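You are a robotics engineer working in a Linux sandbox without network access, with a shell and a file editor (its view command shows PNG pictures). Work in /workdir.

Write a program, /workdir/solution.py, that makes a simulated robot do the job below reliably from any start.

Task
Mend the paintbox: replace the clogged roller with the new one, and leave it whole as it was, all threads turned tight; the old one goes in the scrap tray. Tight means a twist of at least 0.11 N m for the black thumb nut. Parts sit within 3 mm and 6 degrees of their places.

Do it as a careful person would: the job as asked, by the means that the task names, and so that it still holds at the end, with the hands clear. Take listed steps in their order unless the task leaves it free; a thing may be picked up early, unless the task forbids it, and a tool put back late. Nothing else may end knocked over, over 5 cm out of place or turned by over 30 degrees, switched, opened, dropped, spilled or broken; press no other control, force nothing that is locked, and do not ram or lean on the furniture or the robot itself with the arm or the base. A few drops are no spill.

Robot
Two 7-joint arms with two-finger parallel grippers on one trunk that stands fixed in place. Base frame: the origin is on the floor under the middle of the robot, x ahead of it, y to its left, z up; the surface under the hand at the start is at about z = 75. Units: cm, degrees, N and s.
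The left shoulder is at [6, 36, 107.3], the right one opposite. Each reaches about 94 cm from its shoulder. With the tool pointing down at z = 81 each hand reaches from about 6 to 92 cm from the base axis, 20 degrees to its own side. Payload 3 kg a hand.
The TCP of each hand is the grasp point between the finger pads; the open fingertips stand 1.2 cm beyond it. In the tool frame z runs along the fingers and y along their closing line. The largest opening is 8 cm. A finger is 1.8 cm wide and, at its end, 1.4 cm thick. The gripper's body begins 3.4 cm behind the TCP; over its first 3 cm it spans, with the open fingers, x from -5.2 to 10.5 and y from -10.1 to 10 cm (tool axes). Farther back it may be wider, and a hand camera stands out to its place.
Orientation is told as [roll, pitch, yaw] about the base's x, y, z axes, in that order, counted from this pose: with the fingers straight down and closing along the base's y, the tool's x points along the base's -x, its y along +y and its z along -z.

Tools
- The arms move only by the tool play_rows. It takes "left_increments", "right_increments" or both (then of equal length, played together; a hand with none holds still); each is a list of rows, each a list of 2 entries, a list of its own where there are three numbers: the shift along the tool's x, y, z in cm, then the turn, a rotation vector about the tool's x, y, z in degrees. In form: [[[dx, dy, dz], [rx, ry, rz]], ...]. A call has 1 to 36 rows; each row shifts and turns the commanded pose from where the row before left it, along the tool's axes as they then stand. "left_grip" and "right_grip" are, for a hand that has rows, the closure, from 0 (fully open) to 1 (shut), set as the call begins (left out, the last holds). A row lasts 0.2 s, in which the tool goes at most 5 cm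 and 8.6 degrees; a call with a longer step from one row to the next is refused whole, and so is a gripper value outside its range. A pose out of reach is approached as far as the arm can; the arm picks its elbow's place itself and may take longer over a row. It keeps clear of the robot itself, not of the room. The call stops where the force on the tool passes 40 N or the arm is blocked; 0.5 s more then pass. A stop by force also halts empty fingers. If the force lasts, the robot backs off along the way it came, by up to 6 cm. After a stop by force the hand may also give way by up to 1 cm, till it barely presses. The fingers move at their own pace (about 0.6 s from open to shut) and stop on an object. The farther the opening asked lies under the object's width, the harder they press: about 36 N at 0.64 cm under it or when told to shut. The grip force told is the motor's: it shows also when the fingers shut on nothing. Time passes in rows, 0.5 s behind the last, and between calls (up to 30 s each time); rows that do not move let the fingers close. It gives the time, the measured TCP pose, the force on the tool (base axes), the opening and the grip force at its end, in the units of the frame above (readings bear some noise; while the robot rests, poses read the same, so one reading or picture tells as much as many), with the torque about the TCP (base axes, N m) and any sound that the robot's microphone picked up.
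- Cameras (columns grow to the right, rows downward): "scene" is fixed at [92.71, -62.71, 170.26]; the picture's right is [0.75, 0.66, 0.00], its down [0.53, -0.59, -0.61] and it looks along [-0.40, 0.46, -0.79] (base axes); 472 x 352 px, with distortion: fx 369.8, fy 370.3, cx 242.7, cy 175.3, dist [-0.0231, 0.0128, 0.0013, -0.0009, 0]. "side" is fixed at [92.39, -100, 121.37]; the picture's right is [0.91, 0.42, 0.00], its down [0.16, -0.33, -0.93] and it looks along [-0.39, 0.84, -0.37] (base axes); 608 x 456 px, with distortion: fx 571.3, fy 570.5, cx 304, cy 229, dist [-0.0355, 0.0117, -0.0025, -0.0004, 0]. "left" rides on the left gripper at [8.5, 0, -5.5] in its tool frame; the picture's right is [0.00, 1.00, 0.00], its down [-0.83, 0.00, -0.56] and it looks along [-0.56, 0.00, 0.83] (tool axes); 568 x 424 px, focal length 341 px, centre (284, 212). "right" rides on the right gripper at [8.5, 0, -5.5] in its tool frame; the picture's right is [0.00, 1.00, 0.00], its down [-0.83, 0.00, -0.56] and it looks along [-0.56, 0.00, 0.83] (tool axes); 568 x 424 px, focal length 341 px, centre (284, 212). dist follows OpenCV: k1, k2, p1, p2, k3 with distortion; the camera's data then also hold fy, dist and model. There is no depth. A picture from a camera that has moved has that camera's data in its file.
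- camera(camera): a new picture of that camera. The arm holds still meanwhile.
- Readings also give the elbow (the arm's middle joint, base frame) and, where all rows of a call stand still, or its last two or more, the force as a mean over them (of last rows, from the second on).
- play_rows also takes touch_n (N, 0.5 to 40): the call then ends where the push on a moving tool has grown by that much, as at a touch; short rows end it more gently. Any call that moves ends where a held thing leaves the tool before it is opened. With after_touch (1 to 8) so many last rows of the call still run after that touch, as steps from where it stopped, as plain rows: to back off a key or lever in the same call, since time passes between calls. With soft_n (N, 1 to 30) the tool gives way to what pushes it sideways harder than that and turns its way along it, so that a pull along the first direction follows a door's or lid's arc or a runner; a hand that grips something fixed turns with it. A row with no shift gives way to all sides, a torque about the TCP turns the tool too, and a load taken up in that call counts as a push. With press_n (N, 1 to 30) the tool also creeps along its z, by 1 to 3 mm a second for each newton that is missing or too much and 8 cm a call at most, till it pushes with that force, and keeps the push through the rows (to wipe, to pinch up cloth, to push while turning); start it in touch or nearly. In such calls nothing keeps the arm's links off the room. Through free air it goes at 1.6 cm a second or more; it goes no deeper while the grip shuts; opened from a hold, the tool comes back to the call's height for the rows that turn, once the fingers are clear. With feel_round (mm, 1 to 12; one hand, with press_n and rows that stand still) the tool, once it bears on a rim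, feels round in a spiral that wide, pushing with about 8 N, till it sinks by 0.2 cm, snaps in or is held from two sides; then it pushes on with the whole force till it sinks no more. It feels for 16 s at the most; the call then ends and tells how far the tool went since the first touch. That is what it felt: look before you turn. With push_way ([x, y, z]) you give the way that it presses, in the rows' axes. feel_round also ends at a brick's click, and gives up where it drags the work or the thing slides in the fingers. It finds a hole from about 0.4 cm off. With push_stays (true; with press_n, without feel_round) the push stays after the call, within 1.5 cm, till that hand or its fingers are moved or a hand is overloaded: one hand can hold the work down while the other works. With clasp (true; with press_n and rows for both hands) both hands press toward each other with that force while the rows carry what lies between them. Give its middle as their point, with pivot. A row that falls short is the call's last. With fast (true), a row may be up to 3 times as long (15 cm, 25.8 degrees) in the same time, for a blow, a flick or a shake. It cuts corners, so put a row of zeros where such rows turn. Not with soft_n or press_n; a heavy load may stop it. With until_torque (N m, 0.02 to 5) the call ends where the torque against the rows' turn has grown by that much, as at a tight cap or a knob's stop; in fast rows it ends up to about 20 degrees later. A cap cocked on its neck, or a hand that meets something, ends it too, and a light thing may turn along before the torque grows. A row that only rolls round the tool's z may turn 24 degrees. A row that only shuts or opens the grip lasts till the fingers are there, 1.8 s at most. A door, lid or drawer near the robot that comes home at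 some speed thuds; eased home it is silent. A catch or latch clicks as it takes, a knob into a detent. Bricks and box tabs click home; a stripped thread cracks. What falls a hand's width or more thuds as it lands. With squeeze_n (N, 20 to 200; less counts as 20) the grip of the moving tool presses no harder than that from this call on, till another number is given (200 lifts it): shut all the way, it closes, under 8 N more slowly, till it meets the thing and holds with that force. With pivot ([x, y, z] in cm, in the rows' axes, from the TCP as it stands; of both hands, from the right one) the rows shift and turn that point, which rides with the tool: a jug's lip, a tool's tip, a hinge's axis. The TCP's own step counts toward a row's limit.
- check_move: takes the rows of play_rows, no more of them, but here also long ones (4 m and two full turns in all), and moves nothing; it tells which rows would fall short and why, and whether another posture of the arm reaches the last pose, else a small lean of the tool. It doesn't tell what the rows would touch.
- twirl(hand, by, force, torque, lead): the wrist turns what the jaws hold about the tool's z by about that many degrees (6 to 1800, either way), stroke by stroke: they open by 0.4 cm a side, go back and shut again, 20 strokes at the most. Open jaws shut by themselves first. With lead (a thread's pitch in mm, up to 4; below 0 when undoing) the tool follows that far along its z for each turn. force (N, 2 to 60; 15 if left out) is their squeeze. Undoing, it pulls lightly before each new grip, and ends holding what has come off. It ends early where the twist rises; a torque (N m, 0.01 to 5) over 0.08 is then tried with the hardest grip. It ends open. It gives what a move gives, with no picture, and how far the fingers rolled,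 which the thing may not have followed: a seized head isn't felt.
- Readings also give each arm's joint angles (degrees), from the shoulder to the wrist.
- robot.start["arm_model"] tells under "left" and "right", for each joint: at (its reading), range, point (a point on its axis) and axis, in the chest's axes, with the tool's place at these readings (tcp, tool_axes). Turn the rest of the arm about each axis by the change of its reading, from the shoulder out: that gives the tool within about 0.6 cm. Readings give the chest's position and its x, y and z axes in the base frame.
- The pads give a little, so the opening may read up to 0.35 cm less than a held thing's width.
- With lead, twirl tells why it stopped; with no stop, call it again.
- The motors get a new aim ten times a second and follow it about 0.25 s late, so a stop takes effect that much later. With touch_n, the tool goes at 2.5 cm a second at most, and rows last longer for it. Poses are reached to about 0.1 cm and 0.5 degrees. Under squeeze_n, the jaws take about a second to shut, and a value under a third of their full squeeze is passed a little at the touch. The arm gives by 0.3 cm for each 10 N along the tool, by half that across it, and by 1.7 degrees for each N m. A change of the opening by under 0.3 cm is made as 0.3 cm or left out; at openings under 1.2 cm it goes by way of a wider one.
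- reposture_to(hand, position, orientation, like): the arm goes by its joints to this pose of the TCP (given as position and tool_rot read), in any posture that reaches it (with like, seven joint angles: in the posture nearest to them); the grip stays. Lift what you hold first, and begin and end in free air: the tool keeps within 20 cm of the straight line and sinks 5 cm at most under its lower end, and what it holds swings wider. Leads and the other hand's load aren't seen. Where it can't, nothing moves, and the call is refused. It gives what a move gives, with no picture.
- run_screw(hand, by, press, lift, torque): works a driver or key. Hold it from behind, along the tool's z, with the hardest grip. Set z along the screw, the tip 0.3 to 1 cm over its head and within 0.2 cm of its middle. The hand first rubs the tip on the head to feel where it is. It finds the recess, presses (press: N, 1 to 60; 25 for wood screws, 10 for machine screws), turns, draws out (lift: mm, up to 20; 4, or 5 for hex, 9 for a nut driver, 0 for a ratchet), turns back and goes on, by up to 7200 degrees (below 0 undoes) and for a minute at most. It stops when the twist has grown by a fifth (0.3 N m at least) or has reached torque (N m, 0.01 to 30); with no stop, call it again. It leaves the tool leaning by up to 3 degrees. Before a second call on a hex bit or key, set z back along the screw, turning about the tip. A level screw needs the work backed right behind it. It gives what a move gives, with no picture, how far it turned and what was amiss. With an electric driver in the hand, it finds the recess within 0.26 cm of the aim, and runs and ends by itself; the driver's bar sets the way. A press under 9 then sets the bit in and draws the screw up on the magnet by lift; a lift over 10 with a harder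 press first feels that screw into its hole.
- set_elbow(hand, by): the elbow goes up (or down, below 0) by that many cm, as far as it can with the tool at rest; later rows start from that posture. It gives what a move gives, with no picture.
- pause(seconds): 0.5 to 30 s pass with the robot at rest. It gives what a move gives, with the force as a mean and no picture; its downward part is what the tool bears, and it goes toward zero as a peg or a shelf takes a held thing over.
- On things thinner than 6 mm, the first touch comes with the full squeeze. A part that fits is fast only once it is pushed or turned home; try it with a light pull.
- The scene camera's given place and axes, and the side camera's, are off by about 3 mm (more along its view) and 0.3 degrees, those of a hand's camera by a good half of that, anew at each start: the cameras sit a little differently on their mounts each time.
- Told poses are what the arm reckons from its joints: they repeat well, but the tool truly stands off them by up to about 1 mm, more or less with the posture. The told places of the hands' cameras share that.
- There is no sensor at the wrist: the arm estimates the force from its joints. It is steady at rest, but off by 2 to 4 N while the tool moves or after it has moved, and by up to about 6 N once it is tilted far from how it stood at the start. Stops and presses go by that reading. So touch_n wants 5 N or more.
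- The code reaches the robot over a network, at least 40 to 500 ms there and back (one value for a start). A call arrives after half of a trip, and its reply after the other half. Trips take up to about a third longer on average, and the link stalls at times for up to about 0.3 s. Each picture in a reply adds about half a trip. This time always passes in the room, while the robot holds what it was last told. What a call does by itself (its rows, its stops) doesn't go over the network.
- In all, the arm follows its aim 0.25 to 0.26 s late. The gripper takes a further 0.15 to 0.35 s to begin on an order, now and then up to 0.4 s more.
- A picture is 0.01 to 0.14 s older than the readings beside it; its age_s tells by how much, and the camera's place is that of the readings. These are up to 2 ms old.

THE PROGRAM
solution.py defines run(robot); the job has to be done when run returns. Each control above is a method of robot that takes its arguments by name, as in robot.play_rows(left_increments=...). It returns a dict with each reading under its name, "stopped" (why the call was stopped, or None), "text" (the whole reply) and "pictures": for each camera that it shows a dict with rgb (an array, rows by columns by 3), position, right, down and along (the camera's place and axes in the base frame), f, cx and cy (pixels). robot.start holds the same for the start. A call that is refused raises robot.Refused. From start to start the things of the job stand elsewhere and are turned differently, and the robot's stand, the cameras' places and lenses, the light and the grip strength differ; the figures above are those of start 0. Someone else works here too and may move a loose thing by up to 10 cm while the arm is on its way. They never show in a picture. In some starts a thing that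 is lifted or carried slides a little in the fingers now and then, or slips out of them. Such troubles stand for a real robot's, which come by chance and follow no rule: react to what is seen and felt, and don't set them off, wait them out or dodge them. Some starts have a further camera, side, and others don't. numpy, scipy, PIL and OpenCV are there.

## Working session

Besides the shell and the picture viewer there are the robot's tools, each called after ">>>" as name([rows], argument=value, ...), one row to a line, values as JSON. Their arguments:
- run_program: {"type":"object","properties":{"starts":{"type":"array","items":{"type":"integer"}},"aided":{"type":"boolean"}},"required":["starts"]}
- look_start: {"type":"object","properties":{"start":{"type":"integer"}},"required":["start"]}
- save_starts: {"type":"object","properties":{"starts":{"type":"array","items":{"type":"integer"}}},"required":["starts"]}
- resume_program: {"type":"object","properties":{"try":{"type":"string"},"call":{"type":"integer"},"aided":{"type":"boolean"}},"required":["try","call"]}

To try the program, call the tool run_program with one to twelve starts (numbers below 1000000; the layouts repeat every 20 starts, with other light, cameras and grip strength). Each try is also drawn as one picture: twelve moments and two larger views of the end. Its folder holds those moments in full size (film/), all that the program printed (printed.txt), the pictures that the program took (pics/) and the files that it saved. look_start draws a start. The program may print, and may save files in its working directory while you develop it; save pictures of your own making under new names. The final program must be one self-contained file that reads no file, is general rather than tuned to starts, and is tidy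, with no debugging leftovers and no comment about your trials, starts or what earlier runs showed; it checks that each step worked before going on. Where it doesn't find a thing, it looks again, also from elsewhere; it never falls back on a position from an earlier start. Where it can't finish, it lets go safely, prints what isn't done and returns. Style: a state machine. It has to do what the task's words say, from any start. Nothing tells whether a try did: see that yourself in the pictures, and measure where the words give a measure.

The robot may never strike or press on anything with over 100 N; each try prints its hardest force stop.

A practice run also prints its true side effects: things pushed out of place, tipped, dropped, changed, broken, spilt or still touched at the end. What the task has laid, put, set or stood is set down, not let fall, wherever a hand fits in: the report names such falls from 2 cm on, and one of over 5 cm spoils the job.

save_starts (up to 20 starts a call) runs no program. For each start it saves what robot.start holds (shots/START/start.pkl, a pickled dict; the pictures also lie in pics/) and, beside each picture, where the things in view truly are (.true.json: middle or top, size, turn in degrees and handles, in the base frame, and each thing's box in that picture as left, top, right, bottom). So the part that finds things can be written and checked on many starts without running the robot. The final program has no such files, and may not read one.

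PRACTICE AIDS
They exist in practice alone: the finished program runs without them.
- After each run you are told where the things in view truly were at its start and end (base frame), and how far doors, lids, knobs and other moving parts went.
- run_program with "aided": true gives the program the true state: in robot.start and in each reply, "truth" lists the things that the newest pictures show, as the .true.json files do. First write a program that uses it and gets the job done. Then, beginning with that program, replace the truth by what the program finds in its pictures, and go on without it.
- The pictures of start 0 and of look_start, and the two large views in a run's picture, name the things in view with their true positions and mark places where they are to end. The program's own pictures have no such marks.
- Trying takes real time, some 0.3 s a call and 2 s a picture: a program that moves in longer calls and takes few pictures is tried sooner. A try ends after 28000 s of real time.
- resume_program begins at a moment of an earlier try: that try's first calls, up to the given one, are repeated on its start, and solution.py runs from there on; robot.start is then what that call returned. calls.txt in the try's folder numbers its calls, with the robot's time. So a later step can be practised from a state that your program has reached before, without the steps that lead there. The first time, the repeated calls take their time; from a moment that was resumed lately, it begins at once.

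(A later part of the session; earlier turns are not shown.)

View /workdir/tmp/a.png

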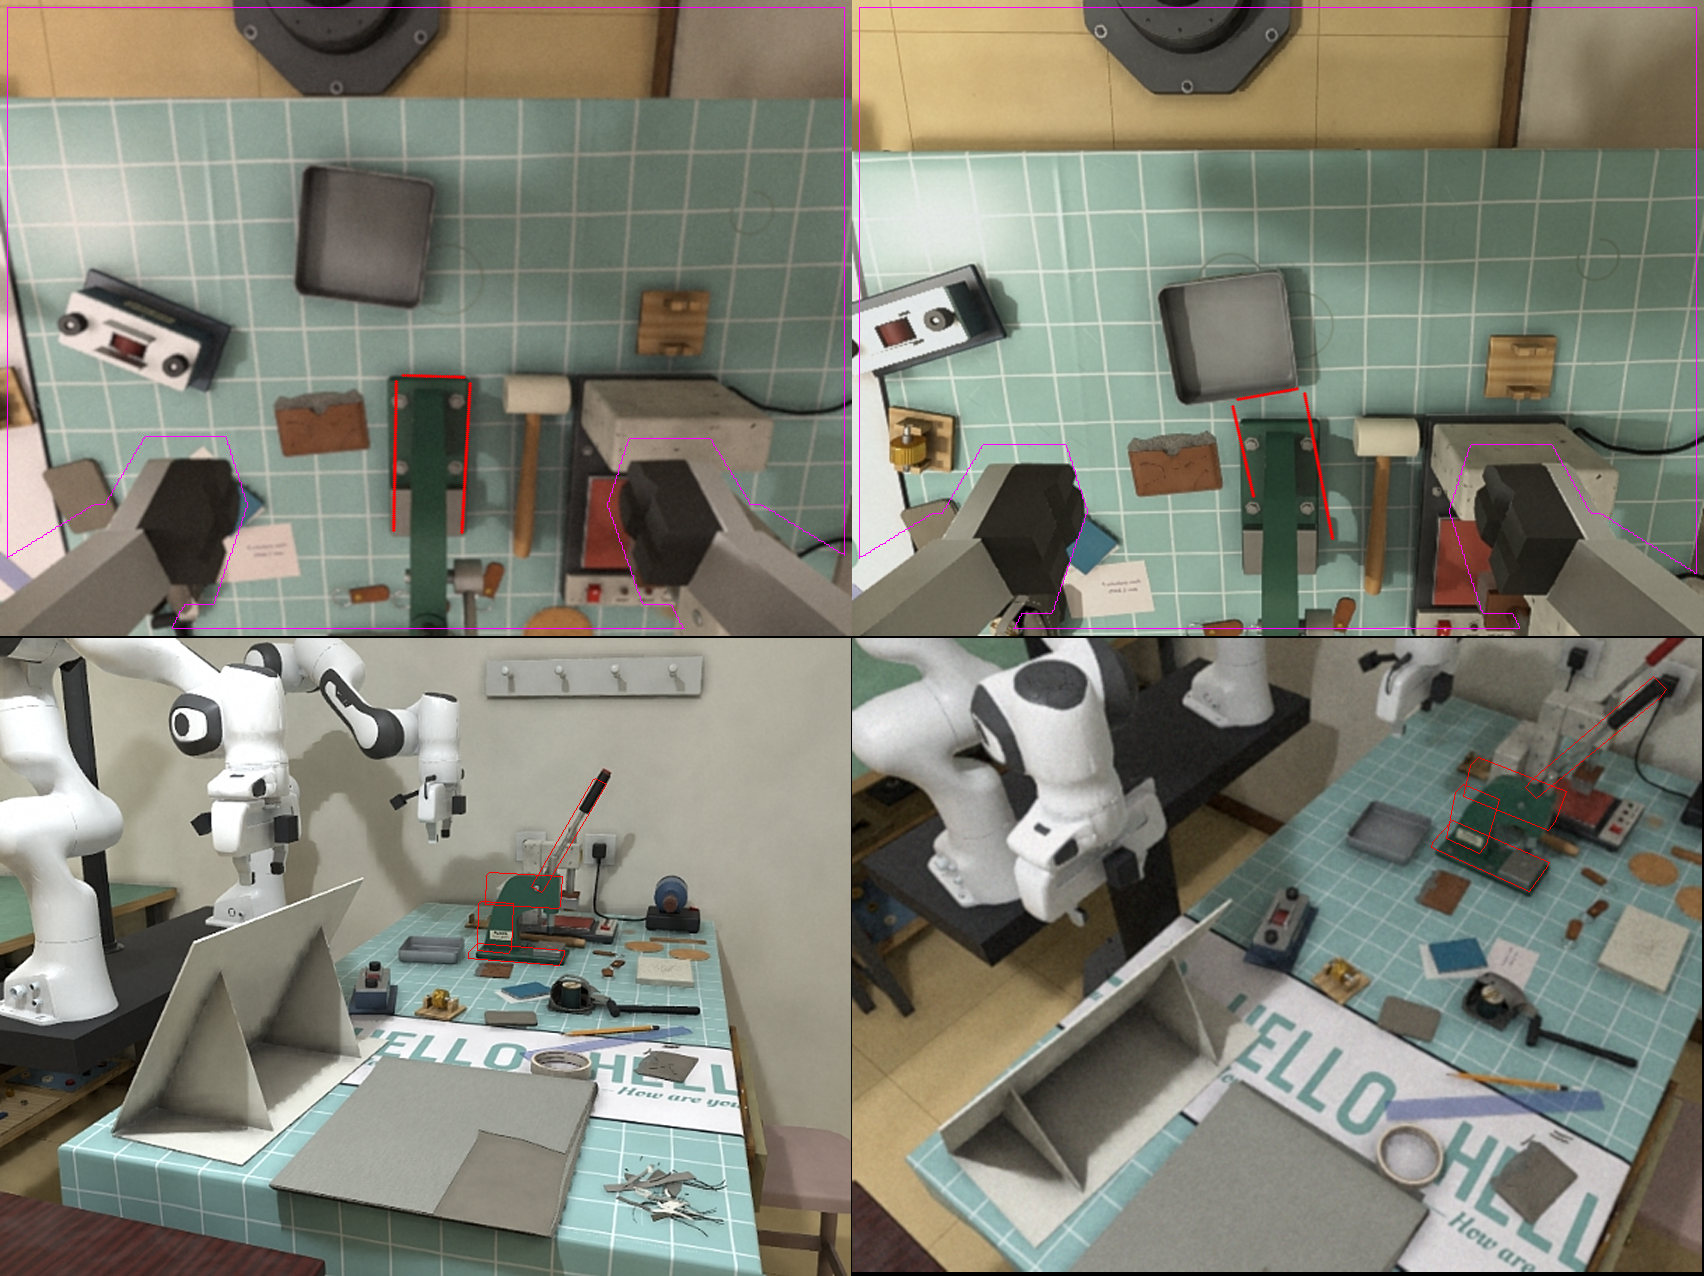

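```bash
cd /workdir; ls; ls src tmp dev; cat src/a_geometry.py; cat src/b_shapes.py
```

```text
dev
pics
runs
shots
solution.py
src
start0
tmp
dev:
base.py
e1.py
e2.py
e3.py
e4.py
e5.py
e6.py
e7.py
e8.py

src:
a_geometry.py
b_shapes.py
c_vision.py
d_chain.py

tmp:
a.png
b.png
g1.py
g2.py
geo.py
k1.py
k2.py
k3.py
lib.py
mont.py
sum.py
sum2.py
t1.py
t10.py
t2.py
t3.py
t4.py
t5.py
t6.py
t7.py
t8.py
t9.py
v1.py
v2.py
v3.py
"""Mends the paintbox: swaps its clogged roller for the new one and closes it up tight.

Things are found in the hand cameras' pictures by fitting edge models of them.  A state
machine takes the box apart and puts it together again, and looks before and after each step.
Units are cm, degrees and N; a pose is a 4 x 4 matrix in the base frame.
"""
import itertools
import math

import cv2
import numpy as np

TABLE = 75.0
X, Y, Z = np.eye(3)


# ---------------------------------------------------------------- poses

def pose(position=(0, 0, 0), turn=(0, 0, 0)):
    """The pose at a position, turned by a rotation vector."""
    result = np.eye(4)
    result[:3, :3] = cv2.Rodrigues(np.radians(np.asarray(turn, float)))[0]
    result[:3, 3] = position
    return result


def upright(position, yaw):
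    return pose(position, (0, 0, yaw))


def downward(position, yaw, pitch=0.0):
    """A tool pose with the fingers down; the hand's camera looks on in the yaw's direction."""
    return upright(position, yaw) @ pose(turn=(0, 180 + pitch, 0))


def inverse(frame):
    return np.linalg.inv(frame)


def place(frame, points):
    return np.asarray(points, float) @ frame[:3, :3].T + frame[:3, 3]


def shifted(frame, shift):
    return pose(shift) @ frame


def at_height(frame, z):
    return shifted(frame, (0, 0, z - frame[2, 3]))


def rotation_vector(frame):
    return np.degrees(cv2.Rodrigues(np.ascontiguousarray(frame[:3, :3]))[0].ravel())


def yaw_of(frame):
    """The yaw of an upright thing or a downward tool, read from its y axis."""
    return math.degrees(math.atan2(-frame[0, 1], frame[1, 1]))


def wrap(angle, period=360.0):
    return (angle + period / 2) % period - period / 2


def apart(first, second):
    """The level distance between two poses."""
    return float(np.linalg.norm(first[:2, 3] - second[:2, 3]))


def unit(vectors):
    return vectors / (np.linalg.norm(vectors, axis=-1, keepdims=True) + 1e-9)


def stepped(frame, step, axes):
    """The pose after a shift and a turn about its own origin, both told in the given axes."""
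    moved = pose(turn=axes @ step[3:]) @ frame
    moved[:3, 3] = frame[:3, 3] + axes @ step[:3]
    return moved


# ---------------------------------------------------------------- shapes of the things

class Solid:
    """A block, or a drum round its z axis, given by its half sizes."""

    def __init__(self, frame, half, is_drum):
        self.frame, self.half, self.is_drum = frame, np.array(half), is_drum
        self.into = inverse(frame)

    def hides(self, eye, points):
        """Which of the points lie behind this solid, seen from the eye."""
        start = place(self.into, eye)
        ray = place(self.into, points) - start + 1e-9
        half = self.half - 0.03
        ends = np.stack([(-half - start) / ray, (half - start) / ray])
        enter, leave = ends.min(0), ends.max(0)
        if self.is_drum:
            a, b = (ray[:, :2] ** 2).sum(1), ray[:, :2] @ start[:2]
            root = b * b - a * (start[:2] @ start[:2] - half[0] ** 2)
            chord = np.sign(root) * np.sqrt(np.abs(root))
            enter[:, 0], leave[:, 0] = (-b - chord) / a, (-b + chord) / a
        return (enter.max(1) < np.minimum(leave.min(1), 1.0)) & (leave.min(1) > 0)

    def distance(self, points):
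        """How far the points lie outside this solid; below zero inside."""
        local = np.abs(place(self.into, points))
        if self.is_drum:
            local[..., :2] = np.linalg.norm(local[..., :2], axis=-1, keepdims=True) * (1, 0)
        beyond = local - self.half
        return np.linalg.norm(np.maximum(beyond, 0), axis=-1) + np.minimum(beyond.max(-1), 0)

    def surface(self, count):
        """Points spread over the surface."""
        random = np.random.default_rng(0)
        local = random.uniform(-0.85, 0.85, (count, 3))
        areas = 1 / self.half
        faces = random.choice(3, count, p=areas / areas.sum())
        local[np.arange(count), faces] = random.choice([-1, 1], count)
        if self.is_drum:
            local[:, :2] = unit(local[:, :2]) * np.where(faces == 2, 0.7, 1.0)[:, None]
        return place(self.frame, local * self.half)


class Shape:
    """Edge samples (point, tangent, weight), coloured marks and the solids that hide them.
    The key is the colour that a search for the shape looks out for."""
    SPACING = 0.25

    def __init__(self, key=None):
        self.key = key
        self.edges = np.zeros((0, 7))
        self.solids = []
        self.marks = {}

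    def _edge(self, points, tangents, weight):
        rows = np.c_[points, np.broadcast_to(tangents, points.shape), np.full(len(points), weight)]
        self.edges = np.vstack([self.edges, rows])
        return self

    def _solid(self, solid, colour=None):
        self.solids.append(solid)
        return self.mark(colour, solid.surface(70)) if colour else self

    def mark(self, colour, points):
        self.marks[colour] = np.vstack([self.marks.get(colour, np.zeros((0, 3))), points])
        return self

    def line(self, start, end, weight=1.0, spacing=SPACING):
        start, end = np.array(start, float), np.array(end, float)
        count = max(1, round(np.linalg.norm(end - start) / spacing))
        share = (np.arange(count)[:, None] + 0.5) / count
        return self._edge(start + share * (end - start), unit(end - start), weight)

    def rectangle(self, z, hx, hy, corner=0.1, weight=1.0):
        for side in (-1, 1):
            self.line((corner - hx, side * hy, z), (hx - corner, side * hy, z), weight)
            self.line((side * hx, corner - hy, z), (side * hx, hy - corner, z), weight)
        return self

    def ring(self, frame, radius, weight=1.0):
        angle = np.linspace(0, 2 * np.pi, max(12, int(radius * 32)), endpoint=False)
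        out = np.c_[np.cos(angle), np.sin(angle), 0 * angle]
        return self._edge(place(frame, out * radius), np.cross(Z, out) @ frame[:3, :3].T, weight)

    def block(self, centre, half, colour=None, turn=(0, 0, 0)):
        return self._solid(Solid(pose(centre, turn), half, False), colour)

    def drum(self, centre, radius, half, colour=None, turn=(0, 0, 0), rims=(-1, 1)):
        frame = pose(centre, turn)
        for side in rims:
            self.ring(frame @ pose(side * half * Z), radius)
        return self._solid(Solid(frame, (radius, radius, half), True), colour)

    def add(self, other, frame):
        for solid in other.solids:
            self._solid(Solid(frame @ solid.frame, solid.half, solid.is_drum))
        for colour, points in other.marks.items():
            self.mark(colour, place(frame, points))
        edges = other.edges
        return self._edge(place(frame, edges[:, :3]), edges[:, 3:6] @ frame[:3, :3].T, edges[:, 6])

    def outline(self, eye):
        """The edge samples, with the drums' silhouettes as seen from the eye."""
        outline = Shape()
        for drum in (solid for solid in self.solids if solid.is_drum):
            seen = place(drum.into, eye)
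            radius, half = drum.half[1:]
            spread = math.acos(min(1.0, radius / (np.linalg.norm(seen[:2]) + 1e-9)))
            for side in (-1, 1):
                angle = math.atan2(seen[1], seen[0]) + side * spread
                rim = radius * np.array([math.cos(angle), math.sin(angle), 0])
                outline.line(*place(drum.frame, [rim - half * Z, rim + half * Z]), spacing=0.2)
        return np.vstack([self.edges, outline.edges])

    def hides(self, eye, points):
        hidden = np.zeros(len(points), bool)
        for solid in self.solids:
            hidden |= solid.hides(eye, points)
        return hidden

    @property
    def size(self):
        return float(np.linalg.norm(self.edges[:, :2], axis=1).mean())

    def distance(self, points):
        return np.min([solid.distance(points) for solid in self.solids], axis=0)


STUD_X, STUD_TOP, BODY_TOP, COVER_TOP, AXLE_Z = 5.2, 5.6, 4.0, 4.5, 3.4
NUT_HALF, DRUM_RADIUS, TRAY_FLOOR, REST_AXLE_Z = 0.7, 1.6, 0.4, 2.7


def body_shape():
    """The open paintbox; its origin is on the table and x runs through the studs."""
    shape = Shape("navy").block((0, 0, 0.4), (7.7, 4.1, 0.39), "navy")
    shape.rectangle(0.45, 7.8, 4.2, 0.5, 0.3)
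    shape.rectangle(BODY_TOP, 6.48, 2.79).rectangle(BODY_TOP, 3.8, 1.99)
    shape.rectangle(0.8, 6.46, 2.78, weight=0.3)
    for side in (-1, 1):
        shape.block((side * 5.13, 0, 2.4), (1.33, 2.78, 1.6), "navy")
        shape.block((0, side * 2.39, 2.4), (3.9, 0.39, 1.6), "navy")
        shape.drum((side * STUD_X, 0, 4.78), 0.28, 0.78, rims=(1,))
        for across in (-2.78, 2.78):
            shape.line((side * 6.45, across, 0.9), (side * 6.45, across, 3.9), 0.5)
    return shape


def cover_shape():
    """The cover with its window and two fences; its origin is the middle of its underside."""
    shape = Shape("grey").rectangle(0.5, 6.5, 2.8, 0.5).rectangle(0.0, 6.5, 2.8, 0.5, 0.5)
    shape.rectangle(0.5, 1.82, 1.18)
    for side in (-1, 1):
        shape.block((side * 4.16, 0, 0.25), (2.34, 2.8, 0.25), "grey")
        shape.block((0, side * 1.99, 0.25), (1.9, 0.81, 0.25))
        shape.block((0, side * 1.485, 1.25), (2.35, 0.15, 0.81))
        shape.ring(pose((side * STUD_X, 0, 0.5)), 0.355)
        for across in (1.335, 1.635):
            shape.line((-2.25, side * across, 2.06), (2.25, side * across, 2.06), 0.3)
    return shape


def nut_shape():
    shape = Shape("black").drum((0, 0, 0), 1.09, 0.65, "black")
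    return shape.ring(pose(0.65 * Z), 0.415, 0.5).ring(pose(-0.65 * Z), 0.415, 0.5)


def roller_shape(colour, coat):
    """A roller, with its axle along y."""
    lying = (90, 0, 0)
    shape = Shape(colour).drum((0, 0, 0), DRUM_RADIUS + coat, 1.0 + coat / 2, colour, lying)
    return shape.drum((0, 0, 0), 0.5, 1.83, None, lying).drum((0, 0, 0), 0.3, 2.7, None, lying)


def rest_shape():
    shape = Shape().block((0, 0, 0.3), (3.5, 3.5, 0.3), "wood").rectangle(0.58, 3.5, 3.5, 0.3)
    for side, half in itertools.product((-1, 1), repeat=2):
        shape.block((half * 0.85, side * 2.4, 1.7), (0.55, 0.35, 1.1))
        shape.line((half * 1.4, side * 2.05, 2.8), (half * 1.4, side * 2.75, 2.8))
        for across in (2.05, 2.75):
            shape.line((half * 0.5, side * across, 2.8), (half * 1.4, side * across, 2.8))
    return shape


def tray_shape():
    shape = Shape("grey").block((0, 0, 0.2), (6.3, 6.3, 0.2), "grey")
    shape.rectangle(2.7, 6.5, 6.5, 1.2).rectangle(2.7, 6.2, 6.2, 1.2, 0.5)
    for quarter in range(4):
        side = upright((0, 0, 0), 90 * quarter)
        shape.block(place(side, (6.35, 0, 1.4)), (0.15, 6.5, 1.4), turn=(0, 0, 90 * quarter))
        shape.mark("mat", place(side, [(7.6, along, 2.7) for along in range(-6, 7)]))
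    return shape


def leaflet_shape():
    """The leaflet on its stand; its origin is under its lower edge, and it leans to +x."""
    sheet = Shape().block((0.15, 0, 15.1), (0.15, 21, 15.1))
    for height, weight in ((0, 1), (13.9, 0.5), (27, 0.5), (30.2, 1)):
        sheet.line((0, -21, height), (0, 21, height), weight, 1.0)
    for side, (across, weight) in itertools.product((-1, 1), ((21, 1), (6.65, 0.5))):
        sheet.line((0, side * across, 0), (0, side * across, 27), weight, 0.7)
    sheet.mark("navy", list(itertools.product([0], np.arange(10.5, 18), (19, 20))))
    sheet.mark("navy", [(0, 8.2, 12.5), (0, 8.2, 13), (0, -2.5, 4.5), (0, -3, 5), (0, -8, 6)])
    sheet.mark("grey", list(itertools.product([0], range(-18, 20, 3), (1.3, 14.8, 29.8))))
    shape = Shape("navy").add(sheet, pose(0.3 * Z, (0, 30, 0)))
    return shape.block((13.5, 0, 8), (4, 13.5, 8))


def press_shape():
    """The rivet press with its lever; its origin is on the table under the ram."""
    foot = Shape().block((0, 0, 0.6), (10, 4, 0.6)).rectangle(1.1, 10, 4, 0.6)
    foot.mark("green", list(itertools.product(np.arange(-9, 4.0), (-3, 3), [1.2])))
    shape = Shape("green").add(foot, pose((-7, 0, 0)))
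    shape.block((-12, 0, 6.5), (3.5, 1.5, 5.3), "green").block((-6, 0, 15), (8, 1.5, 3.2), "green")
    return shape.block((2.5, 3.4, 26.5), (1.3, 1.3, 13), turn=(0, 28, 0))


BODY, COVER, NUT, REST = body_shape(), cover_shape(), nut_shape(), rest_shape()
OLD_ROLLER, NEW_ROLLER = roller_shape("red", 0.05), roller_shape("brass", 0.0)
TRAY, LEAFLET, PRESS = tray_shape(), leaflet_shape(), press_shape()
```

```bash
cd /workdir; cat src/c_vision.py; cat src/d_chain.py
```

```text
# ---------------------------------------------------------------- seeing

def ramp(value, low, high):
    return np.clip((value - low) / (high - low), 0, 1)


def sample(image, pixels):
    """The image's values at an array of (column, row) positions, zero outside."""
    grid = np.ascontiguousarray(pixels.reshape(len(pixels), -1, 2), np.float32)
    values = cv2.remap(image, grid, None, cv2.INTER_LINEAR, borderMode=cv2.BORDER_CONSTANT)
    return values.reshape(pixels.shape[:-1] + image.shape[2:])


class View:
    """A hand camera's picture, with the poses of the camera and of the tool."""

    def __init__(self, picture, tool, mount, opening, tint=None):
        self.tool, self.mount, self.tint = tool, mount, tint
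        self.focus, self.centre = picture["f"], np.array([picture["cx"], picture["cy"]]) - 0.5
        self.image = cv2.GaussianBlur(picture["rgb"].astype(np.float32), (0, 0), 0.6)
        self.free = self._clear_of_fingers(opening)
        self.colours = self._colours()
        self.directions = self._directions()

    @property
    def camera(self):
        return self.tool @ self.mount

    def project(self, points):
        local = place(inverse(self.camera), points)
        return self.centre + self.focus * local[..., :2] / np.maximum(local[..., 2:], 0.5)

    def ground(self, pixels, z):
        """Where the rays through the pixels meet the level z."""
        camera = self.camera
        rays = np.c_[(pixels - self.centre) / self.focus, np.ones(len(pixels))] @ camera[:3, :3].T
        return camera[:3, 3] + rays * (z - camera[2, 3]) / np.minimum(rays[:, 2:], -0.05)

    def scale(self, point):
        """Pixels to the cm at a point."""
        return self.focus / max(4.0, place(inverse(self.camera), point)[2])

    def _clear_of_fingers(self, opening):
        free = np.zeros(self.image.shape[:2], np.float32)
        free[4:-4, 4:-4] = 1
        pad = itertools.product((-1.0, 1.0), (0.0, 1.5), (-0.8, 1.25))
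        shank = itertools.chain(itertools.product((-1.1, 1.1), (0.5, 1.6), (-0.3,)),
                                itertools.product((-1.2, 1.2), (1.0, 4.2), (-3.4,)))
        for corners, side in itertools.product((list(pad), list(shank)), (-1, 1)):
            local = (np.array(corners) + Y * (opening / 2 - 0.1)) * (1, side, 1)
            hull = cv2.convexHull(self.project(place(self.tool, local)).astype(np.int32))
            cv2.fillConvexPoly(free, hull, 0)
        return free

    def _colours(self):
        """For each colour, how well each pixel has it.  The teal mat tells the camera's tint."""
        red, green, blue = np.log(cv2.GaussianBlur(self.image, (0, 0), 0.8) + 6).transpose(2, 0, 1)
        warm, cool, light = red - green, blue - green, green - np.median(green)
        if self.tint is None:
            lit = (self.free > 0) & (light > -0.4)
            mat = lit & (warm < np.percentile(warm[lit], 10) + 0.07)
            self.tint = np.median(warm[mat]) + 0.18, np.median(cool[mat]) + 0.02
        warm, cool = warm - self.tint[0], cool - self.tint[1]
        plain = ramp(np.abs(cool), 0.17, 0.1)
        colours = {
            "navy": ramp(cool, -0.1, 0.0) * ramp(warm, 0.1, 0.0) * ramp(light, -0.1, -0.5),
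            "grey": plain * ramp(np.abs(warm - 0.01), 0.12, 0.07) * ramp(light, -1.5, -1.0),
            "black": ramp(light, -0.3, -0.8) * ramp(np.hypot(warm - 0.02, cool), 0.2, 0.12),
            "red": ramp(warm, 0.25, 0.45) * ramp(cool, -0.3, -0.15),
            "brass": ramp(cool, -0.4, -0.65) * ramp(warm, -0.02, 0.08),
            "wood": ramp(cool, -0.13, -0.23) * ramp(warm, 0.03, 0.12),
            "green": ramp(warm, -0.2, -0.32) * ramp(cool, -0.02, -0.1) * ramp(light, -0.2, -0.5),
            "mat": plain * ramp(np.abs(warm + 0.18), 0.13, 0.08) * ramp(light, -1.5, -1.2),
        }
        return {name: (share * self.free).astype(np.float32) for name, share in colours.items()}

    def _directions(self):
        """The edges' directions at twice their angle, scaled by how clear the edges are."""
        image = cv2.GaussianBlur(self.image, (0, 0), 0.7)
        across, down = (cv2.Sobel(image, -1, *way, scale=1 / 8) for way in ((1, 0), (0, 1)))
        field = np.dstack([(across ** 2 - down ** 2).mean(2), (2 * across * down).mean(2)])
        faint = (0.8 + 0.02 * image.mean(2)) ** 2
        return field * (self.free / (np.linalg.norm(field, axis=2) + faint))[..., None]

    def shows(self, points):
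        """Which points lie in the picture, clear of the fingers."""
        return sample(self.free, self.project(points)) > 0.9

    def features(self, shape, frame, others, anywhere=False):
        """The edge samples and marks of a posed shape that neither it nor the others hide."""
        eye = self.camera[:3, 3]
        groups = [shape.outline(place(inverse(frame), eye)), *shape.marks.values()]
        points = place(frame, np.vstack([group[:, :3] for group in groups]))
        seen = self.shows(points) | anywhere
        for other, other_frame in [(shape, frame), *others]:
            into = inverse(other_frame)
            seen &= ~other.hides(place(into, eye), place(into, points))
        seen = np.split(seen, np.cumsum([len(group) for group in groups[:-1]]))
        edges, *marks = (group[kept] for group, kept in zip(groups, seen))
        return edges, {colour: points[::len(points) // 40 + 1]
                       for colour, points in zip(shape.marks, marks) if len(points) > 2}

    def colouring(self, marks, frame, shifts=np.zeros((1, 3))):
        """For each shift of a pose, the share of its marks that show their colour."""
        shares = [sample(self.colours[colour], self.project(place(frame, points) + shifts[:, None]))
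                  .mean(1) for colour, points in marks.items()]
        return np.mean(shares or [np.zeros(len(shifts))], axis=0)

    def normals(self, points, tangents):
        pixels = self.project(points)
        along = unit(self.project(points + 0.05 * tangents) - pixels)
        return pixels, along[..., ::-1] * (-1, 1)

    def nearest_edges(self, pixels, normals, reach):
        """How far along each normal the best edge lies, and how clear it is."""
        offsets = np.arange(-reach - 1.5, reach + 1.6, 0.5)
        line = pixels[:, None] + offsets[:, None] * normals[:, None]
        along = (normals[:, ::-1] * (-1, 1))[:, None]
        profile = sum(sample(self.image, line + k * along) for k in (-2, -1, 0, 1, 2)) / 5
        slope = np.sqrt(((profile[:, 2:] - profile[:, :-2]) ** 2).mean(2))
        before, here, after = slope[:, :-2], slope[:, 1:-1], slope[:, 2:]
        offsets = offsets[2:-2]
        clarity = here ** 2 / (here ** 2 + (1.0 + 0.03 * profile[:, 2:-2].mean(2)) ** 2)
        merit = (here >= np.maximum(before, after)) * clarity * here ** 0.25
        best = np.arange(len(pixels)), (merit * np.exp(-0.7 * (offsets / reach) ** 2)).argmax(1)
        fine = 0.25 * (after - before) / (2 * here - before - after + 1e-6)
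        return offsets[best[1]] + np.clip(fine[best], -0.25, 0.25), (clarity * (merit > 0))[best]

    def edge_equations(self, edges, frame, reach):
        """For each edge sample: its point, the pixels that a shift of it moves it across the
        edge, the pixels to the picture's edge, and the weight of that finding."""
        points = place(frame, edges[:, :3])
        pixels, normals = self.normals(points, edges[:, 3:6] @ frame[:3, :3].T)
        offsets, clarity = self.nearest_edges(pixels, normals, reach)
        local = place(inverse(self.camera), points)
        inward = -(normals * local[:, :2]).sum(1) / local[:, 2]
        slopes = np.c_[normals, inward] * self.focus / local[:, 2:] @ self.camera[:3, :3].T
        return points, slopes, offsets, edges[:, 6] * clarity / (1 + (2 * offsets / reach) ** 2)


def rates(points, slopes, origin, axes):
    """Pixels across each edge for each cm of shift and degree of turn about the origin."""
    return np.c_[slopes @ axes, np.radians(np.cross(points - origin, slopes) @ axes)]


class Fit:
    """A shape's pose in a view, with the shares of its edges and colours that the view bears out."""

    def __init__(self, view, shape, frame, others=()):
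        self.frame, self.support, self.colour, self.shown = frame, 0.0, 0.0, 0.0
        edges, marks = view.features(shape, frame, others)
        if len(edges) < 12:
            return
        pixels, normals = view.normals(place(frame, edges[:, :3]), edges[:, 3:6] @ frame[:3, :3].T)
        offsets, clarity = view.nearest_edges(pixels, normals, 2.5)
        agreed = (sample(view.directions, pixels) * doubled(normals)).sum(1)
        hit = ramp(np.abs(offsets), 2.0, 1.0) * ramp(clarity, 0.15, 0.4) * ramp(agreed, 0, 0.15)
        self.support = float(np.average(hit, weights=edges[:, 6]))
        keyed = {colour: points for colour, points in marks.items() if colour == shape.key}
        self.colour = math.prod(view.colouring(group, frame)[0] for group in (marks, keyed or marks)) ** 0.5
        self.shown = float(view.shows(place(frame, shape.edges[:, :3])).mean())

    @property
    def merit(self):
        return self.support * math.sqrt(self.colour) * min(1.0, self.shown / 0.6)


def doubled(normals):
    across, down = normals[..., 0], normals[..., 1]
    return np.stack([across ** 2 - down ** 2, 2 * across * down], -1)


def refine(views, shape, frame, spread, axes=np.eye(3), others=(), reaches=(4, 3, 2, 2)):
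    """Draws the shape's edges onto the pictures' edges; spread tells how free each motion is."""
    spread = np.maximum(spread, 1e-4)
    moved = np.zeros(6)
    for reach in reaches:
        normal, right = np.diag(1 / spread ** 2), -moved / spread ** 2
        for view in views:
            edges = view.features(shape, frame, others)[0]
            if len(edges):
                points, slopes, offsets, weights = view.edge_equations(edges, frame, reach)
                rows = rates(points, slopes, frame[:3, 3], axes)
                normal, right = normal + rows.T * weights @ rows, right + rows.T @ (weights * offsets)
        step = np.linalg.solve(normal, right)
        frame, moved = stepped(frame, step, axes), moved + step
    return frame


def calibrate(views, shape, frames, others):
    """How the camera truly sits on its hand, and the shape's pose, from its fits in views
    between which the hand was rolled.  The camera's error turns with the hand; the shape doesn't."""
    spread = np.array([5, 5, 1e-4, 1e-4, 1e-4, 5, 0.3, 0.3, 0.3, 0.3, 0.3, 0.3])
    frame, mount = upright((*frames[0][:2, 3], TABLE), yaw_of(frames[0])), views[0].mount
    for _ in range(3):
        normal, right = np.diag(25 / spread ** 2), np.zeros(12)
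        for view, own in zip(views, frames):
            edges = view.features(shape, own, others)[0]
            points, slopes, offsets, weights = view.edge_equations(edges, own, 2)
            offsets = offsets + ((points - place(frame, edges[:, :3])) * slopes).sum(1)
            rows = np.c_[rates(points, slopes, frame[:3, 3], np.eye(3)),
                         -rates(points, slopes, view.camera[:3, 3], view.tool[:3, :3])]
            normal, right = normal + rows.T * weights @ rows, right + rows.T @ (weights * offsets)
        step = np.linalg.solve(normal, right) * (spread > 0.1)
        frame, mount = stepped(frame, step[:6], np.eye(3)), stepped(mount, step[6:], np.eye(3))
        frames = [frame] * len(views)
        for view in views:
            view.mount = mount
    return mount, frame


def spaced(half_range, step):
    count = math.ceil(half_range / step - 0.5)
    return np.linspace(-half_range, half_range, 2 * count + 1) if count > 0 else np.zeros(1)


def scan(view, shape, guess, ranges, axes, others):
    """The best (score, pose) pairs of a grid within the ranges (three shifts, three turns)."""
    scale = view.scale(guess[:3, 3])
    step = max(2.5 / scale, min(max(ranges[:3]) / 8, shape.size / 5, 1.0))
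    blur = 0.5 * step * scale
    directions = cv2.GaussianBlur(view.directions, (0, 0), blur) * math.sqrt(blur)
    shifts = np.array(list(itertools.product(*(spaced(r, step) for r in ranges[:3])))) @ axes.T
    turn_step = math.degrees(1.2 * step / shape.size)
    found = []
    for turn in itertools.product(*(spaced(r, turn_step) for r in ranges[3:])):
        frame = stepped(guess, np.r_[0, 0, 0, turn], axes)
        edges, marks = view.features(shape, frame, others, anywhere=True)
        if len(edges) >= 12:
            edges = edges[::len(edges) // 150 + 1]
            pixels, normals = view.normals(place(frame, edges[:, :3]) + shifts[:, None],
                                           edges[:, 3:6] @ frame[:3, :3].T)
            scores = (sample(directions, pixels) * doubled(normals)).sum(2) @ edges[:, 6]
            scores = scores / max(edges[:, 6].sum(), 30) + 0.6 * view.colouring(marks, frame, shifts)
            found += [(scores[k], shifted(frame, shifts[k])) for k in np.argsort(-scores)[:2]]
    return sorted(found, key=lambda item: -item[0]), blur


def match(view, shape, guess, ranges, axes=np.eye(3), others=(), play=0.0):
    """The best fit within the ranges about the guess; play frees further motions a little."""
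    found, blur = scan(view, shape, guess, ranges, axes, others)
    spread, reaches = np.array(ranges) + play, (max(3.0, 2 * blur), 3, 2, 2)
    fits = [Fit(view, shape, refine([view], shape, frame, spread, axes, others, reaches), others)
            for _, frame in found[:3]]
    return max(fits or [Fit(view, shape, guess, others)], key=lambda fit: fit.merit)


def find(view, shape, resting, yaw_range, others=()):
    """Searches all of the table that is in view for a shape that rests like the given pose."""
    half = 7.0 if shape.size > 3 else 4.0
    shifts = np.array(list(itertools.product(spaced(half, 0.7), spaced(half, 0.7), [0])))
    found = []
    for x, y in itertools.product(np.arange(20, 90, 2 * half), np.arange(-75, 62, 2 * half)):
        guess = shifted(resting, (x - resting[0, 3], y - resting[1, 3], 0))
        if view.colouring({shape.key: shape.marks[shape.key][::4]}, guess, shifts).max() > 0.15:
            found += scan(view, shape, guess, (half, half, 0, 0, 0, yaw_range), np.eye(3), others)[0][:1]
    found.sort(key=lambda item: -item[0])
    near = (1.2, 1.2, 0, 0, 0, min(yaw_range, 50 / shape.size))
    fits = [match(view, shape, frame, near, others=others) for _, frame in found[:6]]
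    return sorted(fits, key=lambda fit: -fit.merit)


# ---------------------------------------------------------------- the arms' kinematics

HAND_BALLS = np.array([
    *[(0, y, z, 3.2) for y in (-7.4, -3, 3, 7.4) for z in (-6.4, -7.4)],
    (9.0, 0, -5.9, 2.2), (5.0, 0, -7.0, 1.5), (-3.6, 0, -5.8, 2.2),
    (0, 7, -12.5, 2.6), (0, -7, -12.5, 2.6), (0, 0, -13.5, 4.8), (0, 0, -19, 5.2), (0, 0, -23.5, 5.2)])
FOREARM_BALLS = np.array([(0, 0, 5.7), (0, 7.5, 5.7), (5, 9.5, 3.4), (9, 9, 3.4), (14, 8, 3.4),
                          (18, 5, 4.2), (22, 0, 6), (30, 0, 6), (38, 0, 7)])


class Chain:
    """An arm's joints and a model of its bulk, as balls."""

    def __init__(self, start, hand):
        model = start["arm_model"][hand]
        chest = pose(start["chest position"])
        chest[:3, :3] = np.transpose(start["chest axes"])
        self.inward = 1 if hand == "right" else -1
        self.rest, self.limits = np.array(model["at"]), np.array(model["range"])
        self.points, self.axes = place(chest, model["point"]), model["axis"] @ chest[:3, :3].T
        self.tool = pose(model["tcp"])
        self.tool[:3, :3] = np.transpose(model["tool_axes"])
        self.tool = chest @ self.tool
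        self.shoulder = self.points[0]

    def forward(self, joints):
        """The joints' points and axes, and the tool's pose."""
        moved, points, axes = np.eye(4), [], []
        for point, axis, angle in zip(self.points, self.axes, joints - self.rest):
            points.append(place(moved, point))
            axes.append(moved[:3, :3] @ axis)
            turn = pose(turn=axis * angle)
            turn[:3, 3] = point - turn[:3, :3] @ point
            moved = moved @ turn
        return np.array(points), np.array(axes), moved @ self.tool

    def solve(self, target, joints, swing=None):
        """The nearest joint angles for a pose, or None; swing puts the elbow so far to the left."""
        left = unit(np.cross(Z, target[:3, 3] - self.shoulder))
        for _ in range(25):
            points, axes, tool = self.forward(joints)
            error = np.r_[target[:3, 3] - tool[:3, 3], rotation_vector(target @ inverse(tool))]
            rows = np.c_[np.radians(np.cross(axes, tool[:3, 3] - points)), axes].T
            if swing is not None:
                error = np.r_[error, swing - left @ (points[3] - self.shoulder)]
                elbow = np.radians(np.cross(axes, points[3] - points)) @ left * (np.arange(7) < 3)
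                rows = np.vstack([rows, elbow])
            if np.abs(error).max() < 0.1:
                within = (joints > self.limits[:, 0] + 4) & (joints < self.limits[:, 1] - 4)
                return joints if within.all() else None
            step = rows.T @ np.linalg.solve(rows @ rows.T + 2e-4 * np.eye(len(rows)), error)
            joints = joints + step * min(1.0, 20 / np.abs(step).max())
        return None

    def balls(self, joints):
        """Centres and radii of balls that cover the hand (less its fingers) and the forearm."""
        points, axes, tool = self.forward(joints)
        back = axes[4] * np.sign(axes[4] @ (points[3] - points[5]))
        forearm = points[5] + FOREARM_BALLS[:, :2] @ np.array([back, self.inward * axes[5]])
        return (np.vstack([place(tool, HAND_BALLS[:, :3]), forearm]),
                np.r_[HAND_BALLS[:, 3], FOREARM_BALLS[:, 2]])


def room(centres, radii, obstacles):
    """The least gap between some balls and the (shape, pose) pairs."""
    return min([(shape.distance(place(inverse(frame), centres)) - radii).min()
                for shape, frame in obstacles], default=99.0)
```

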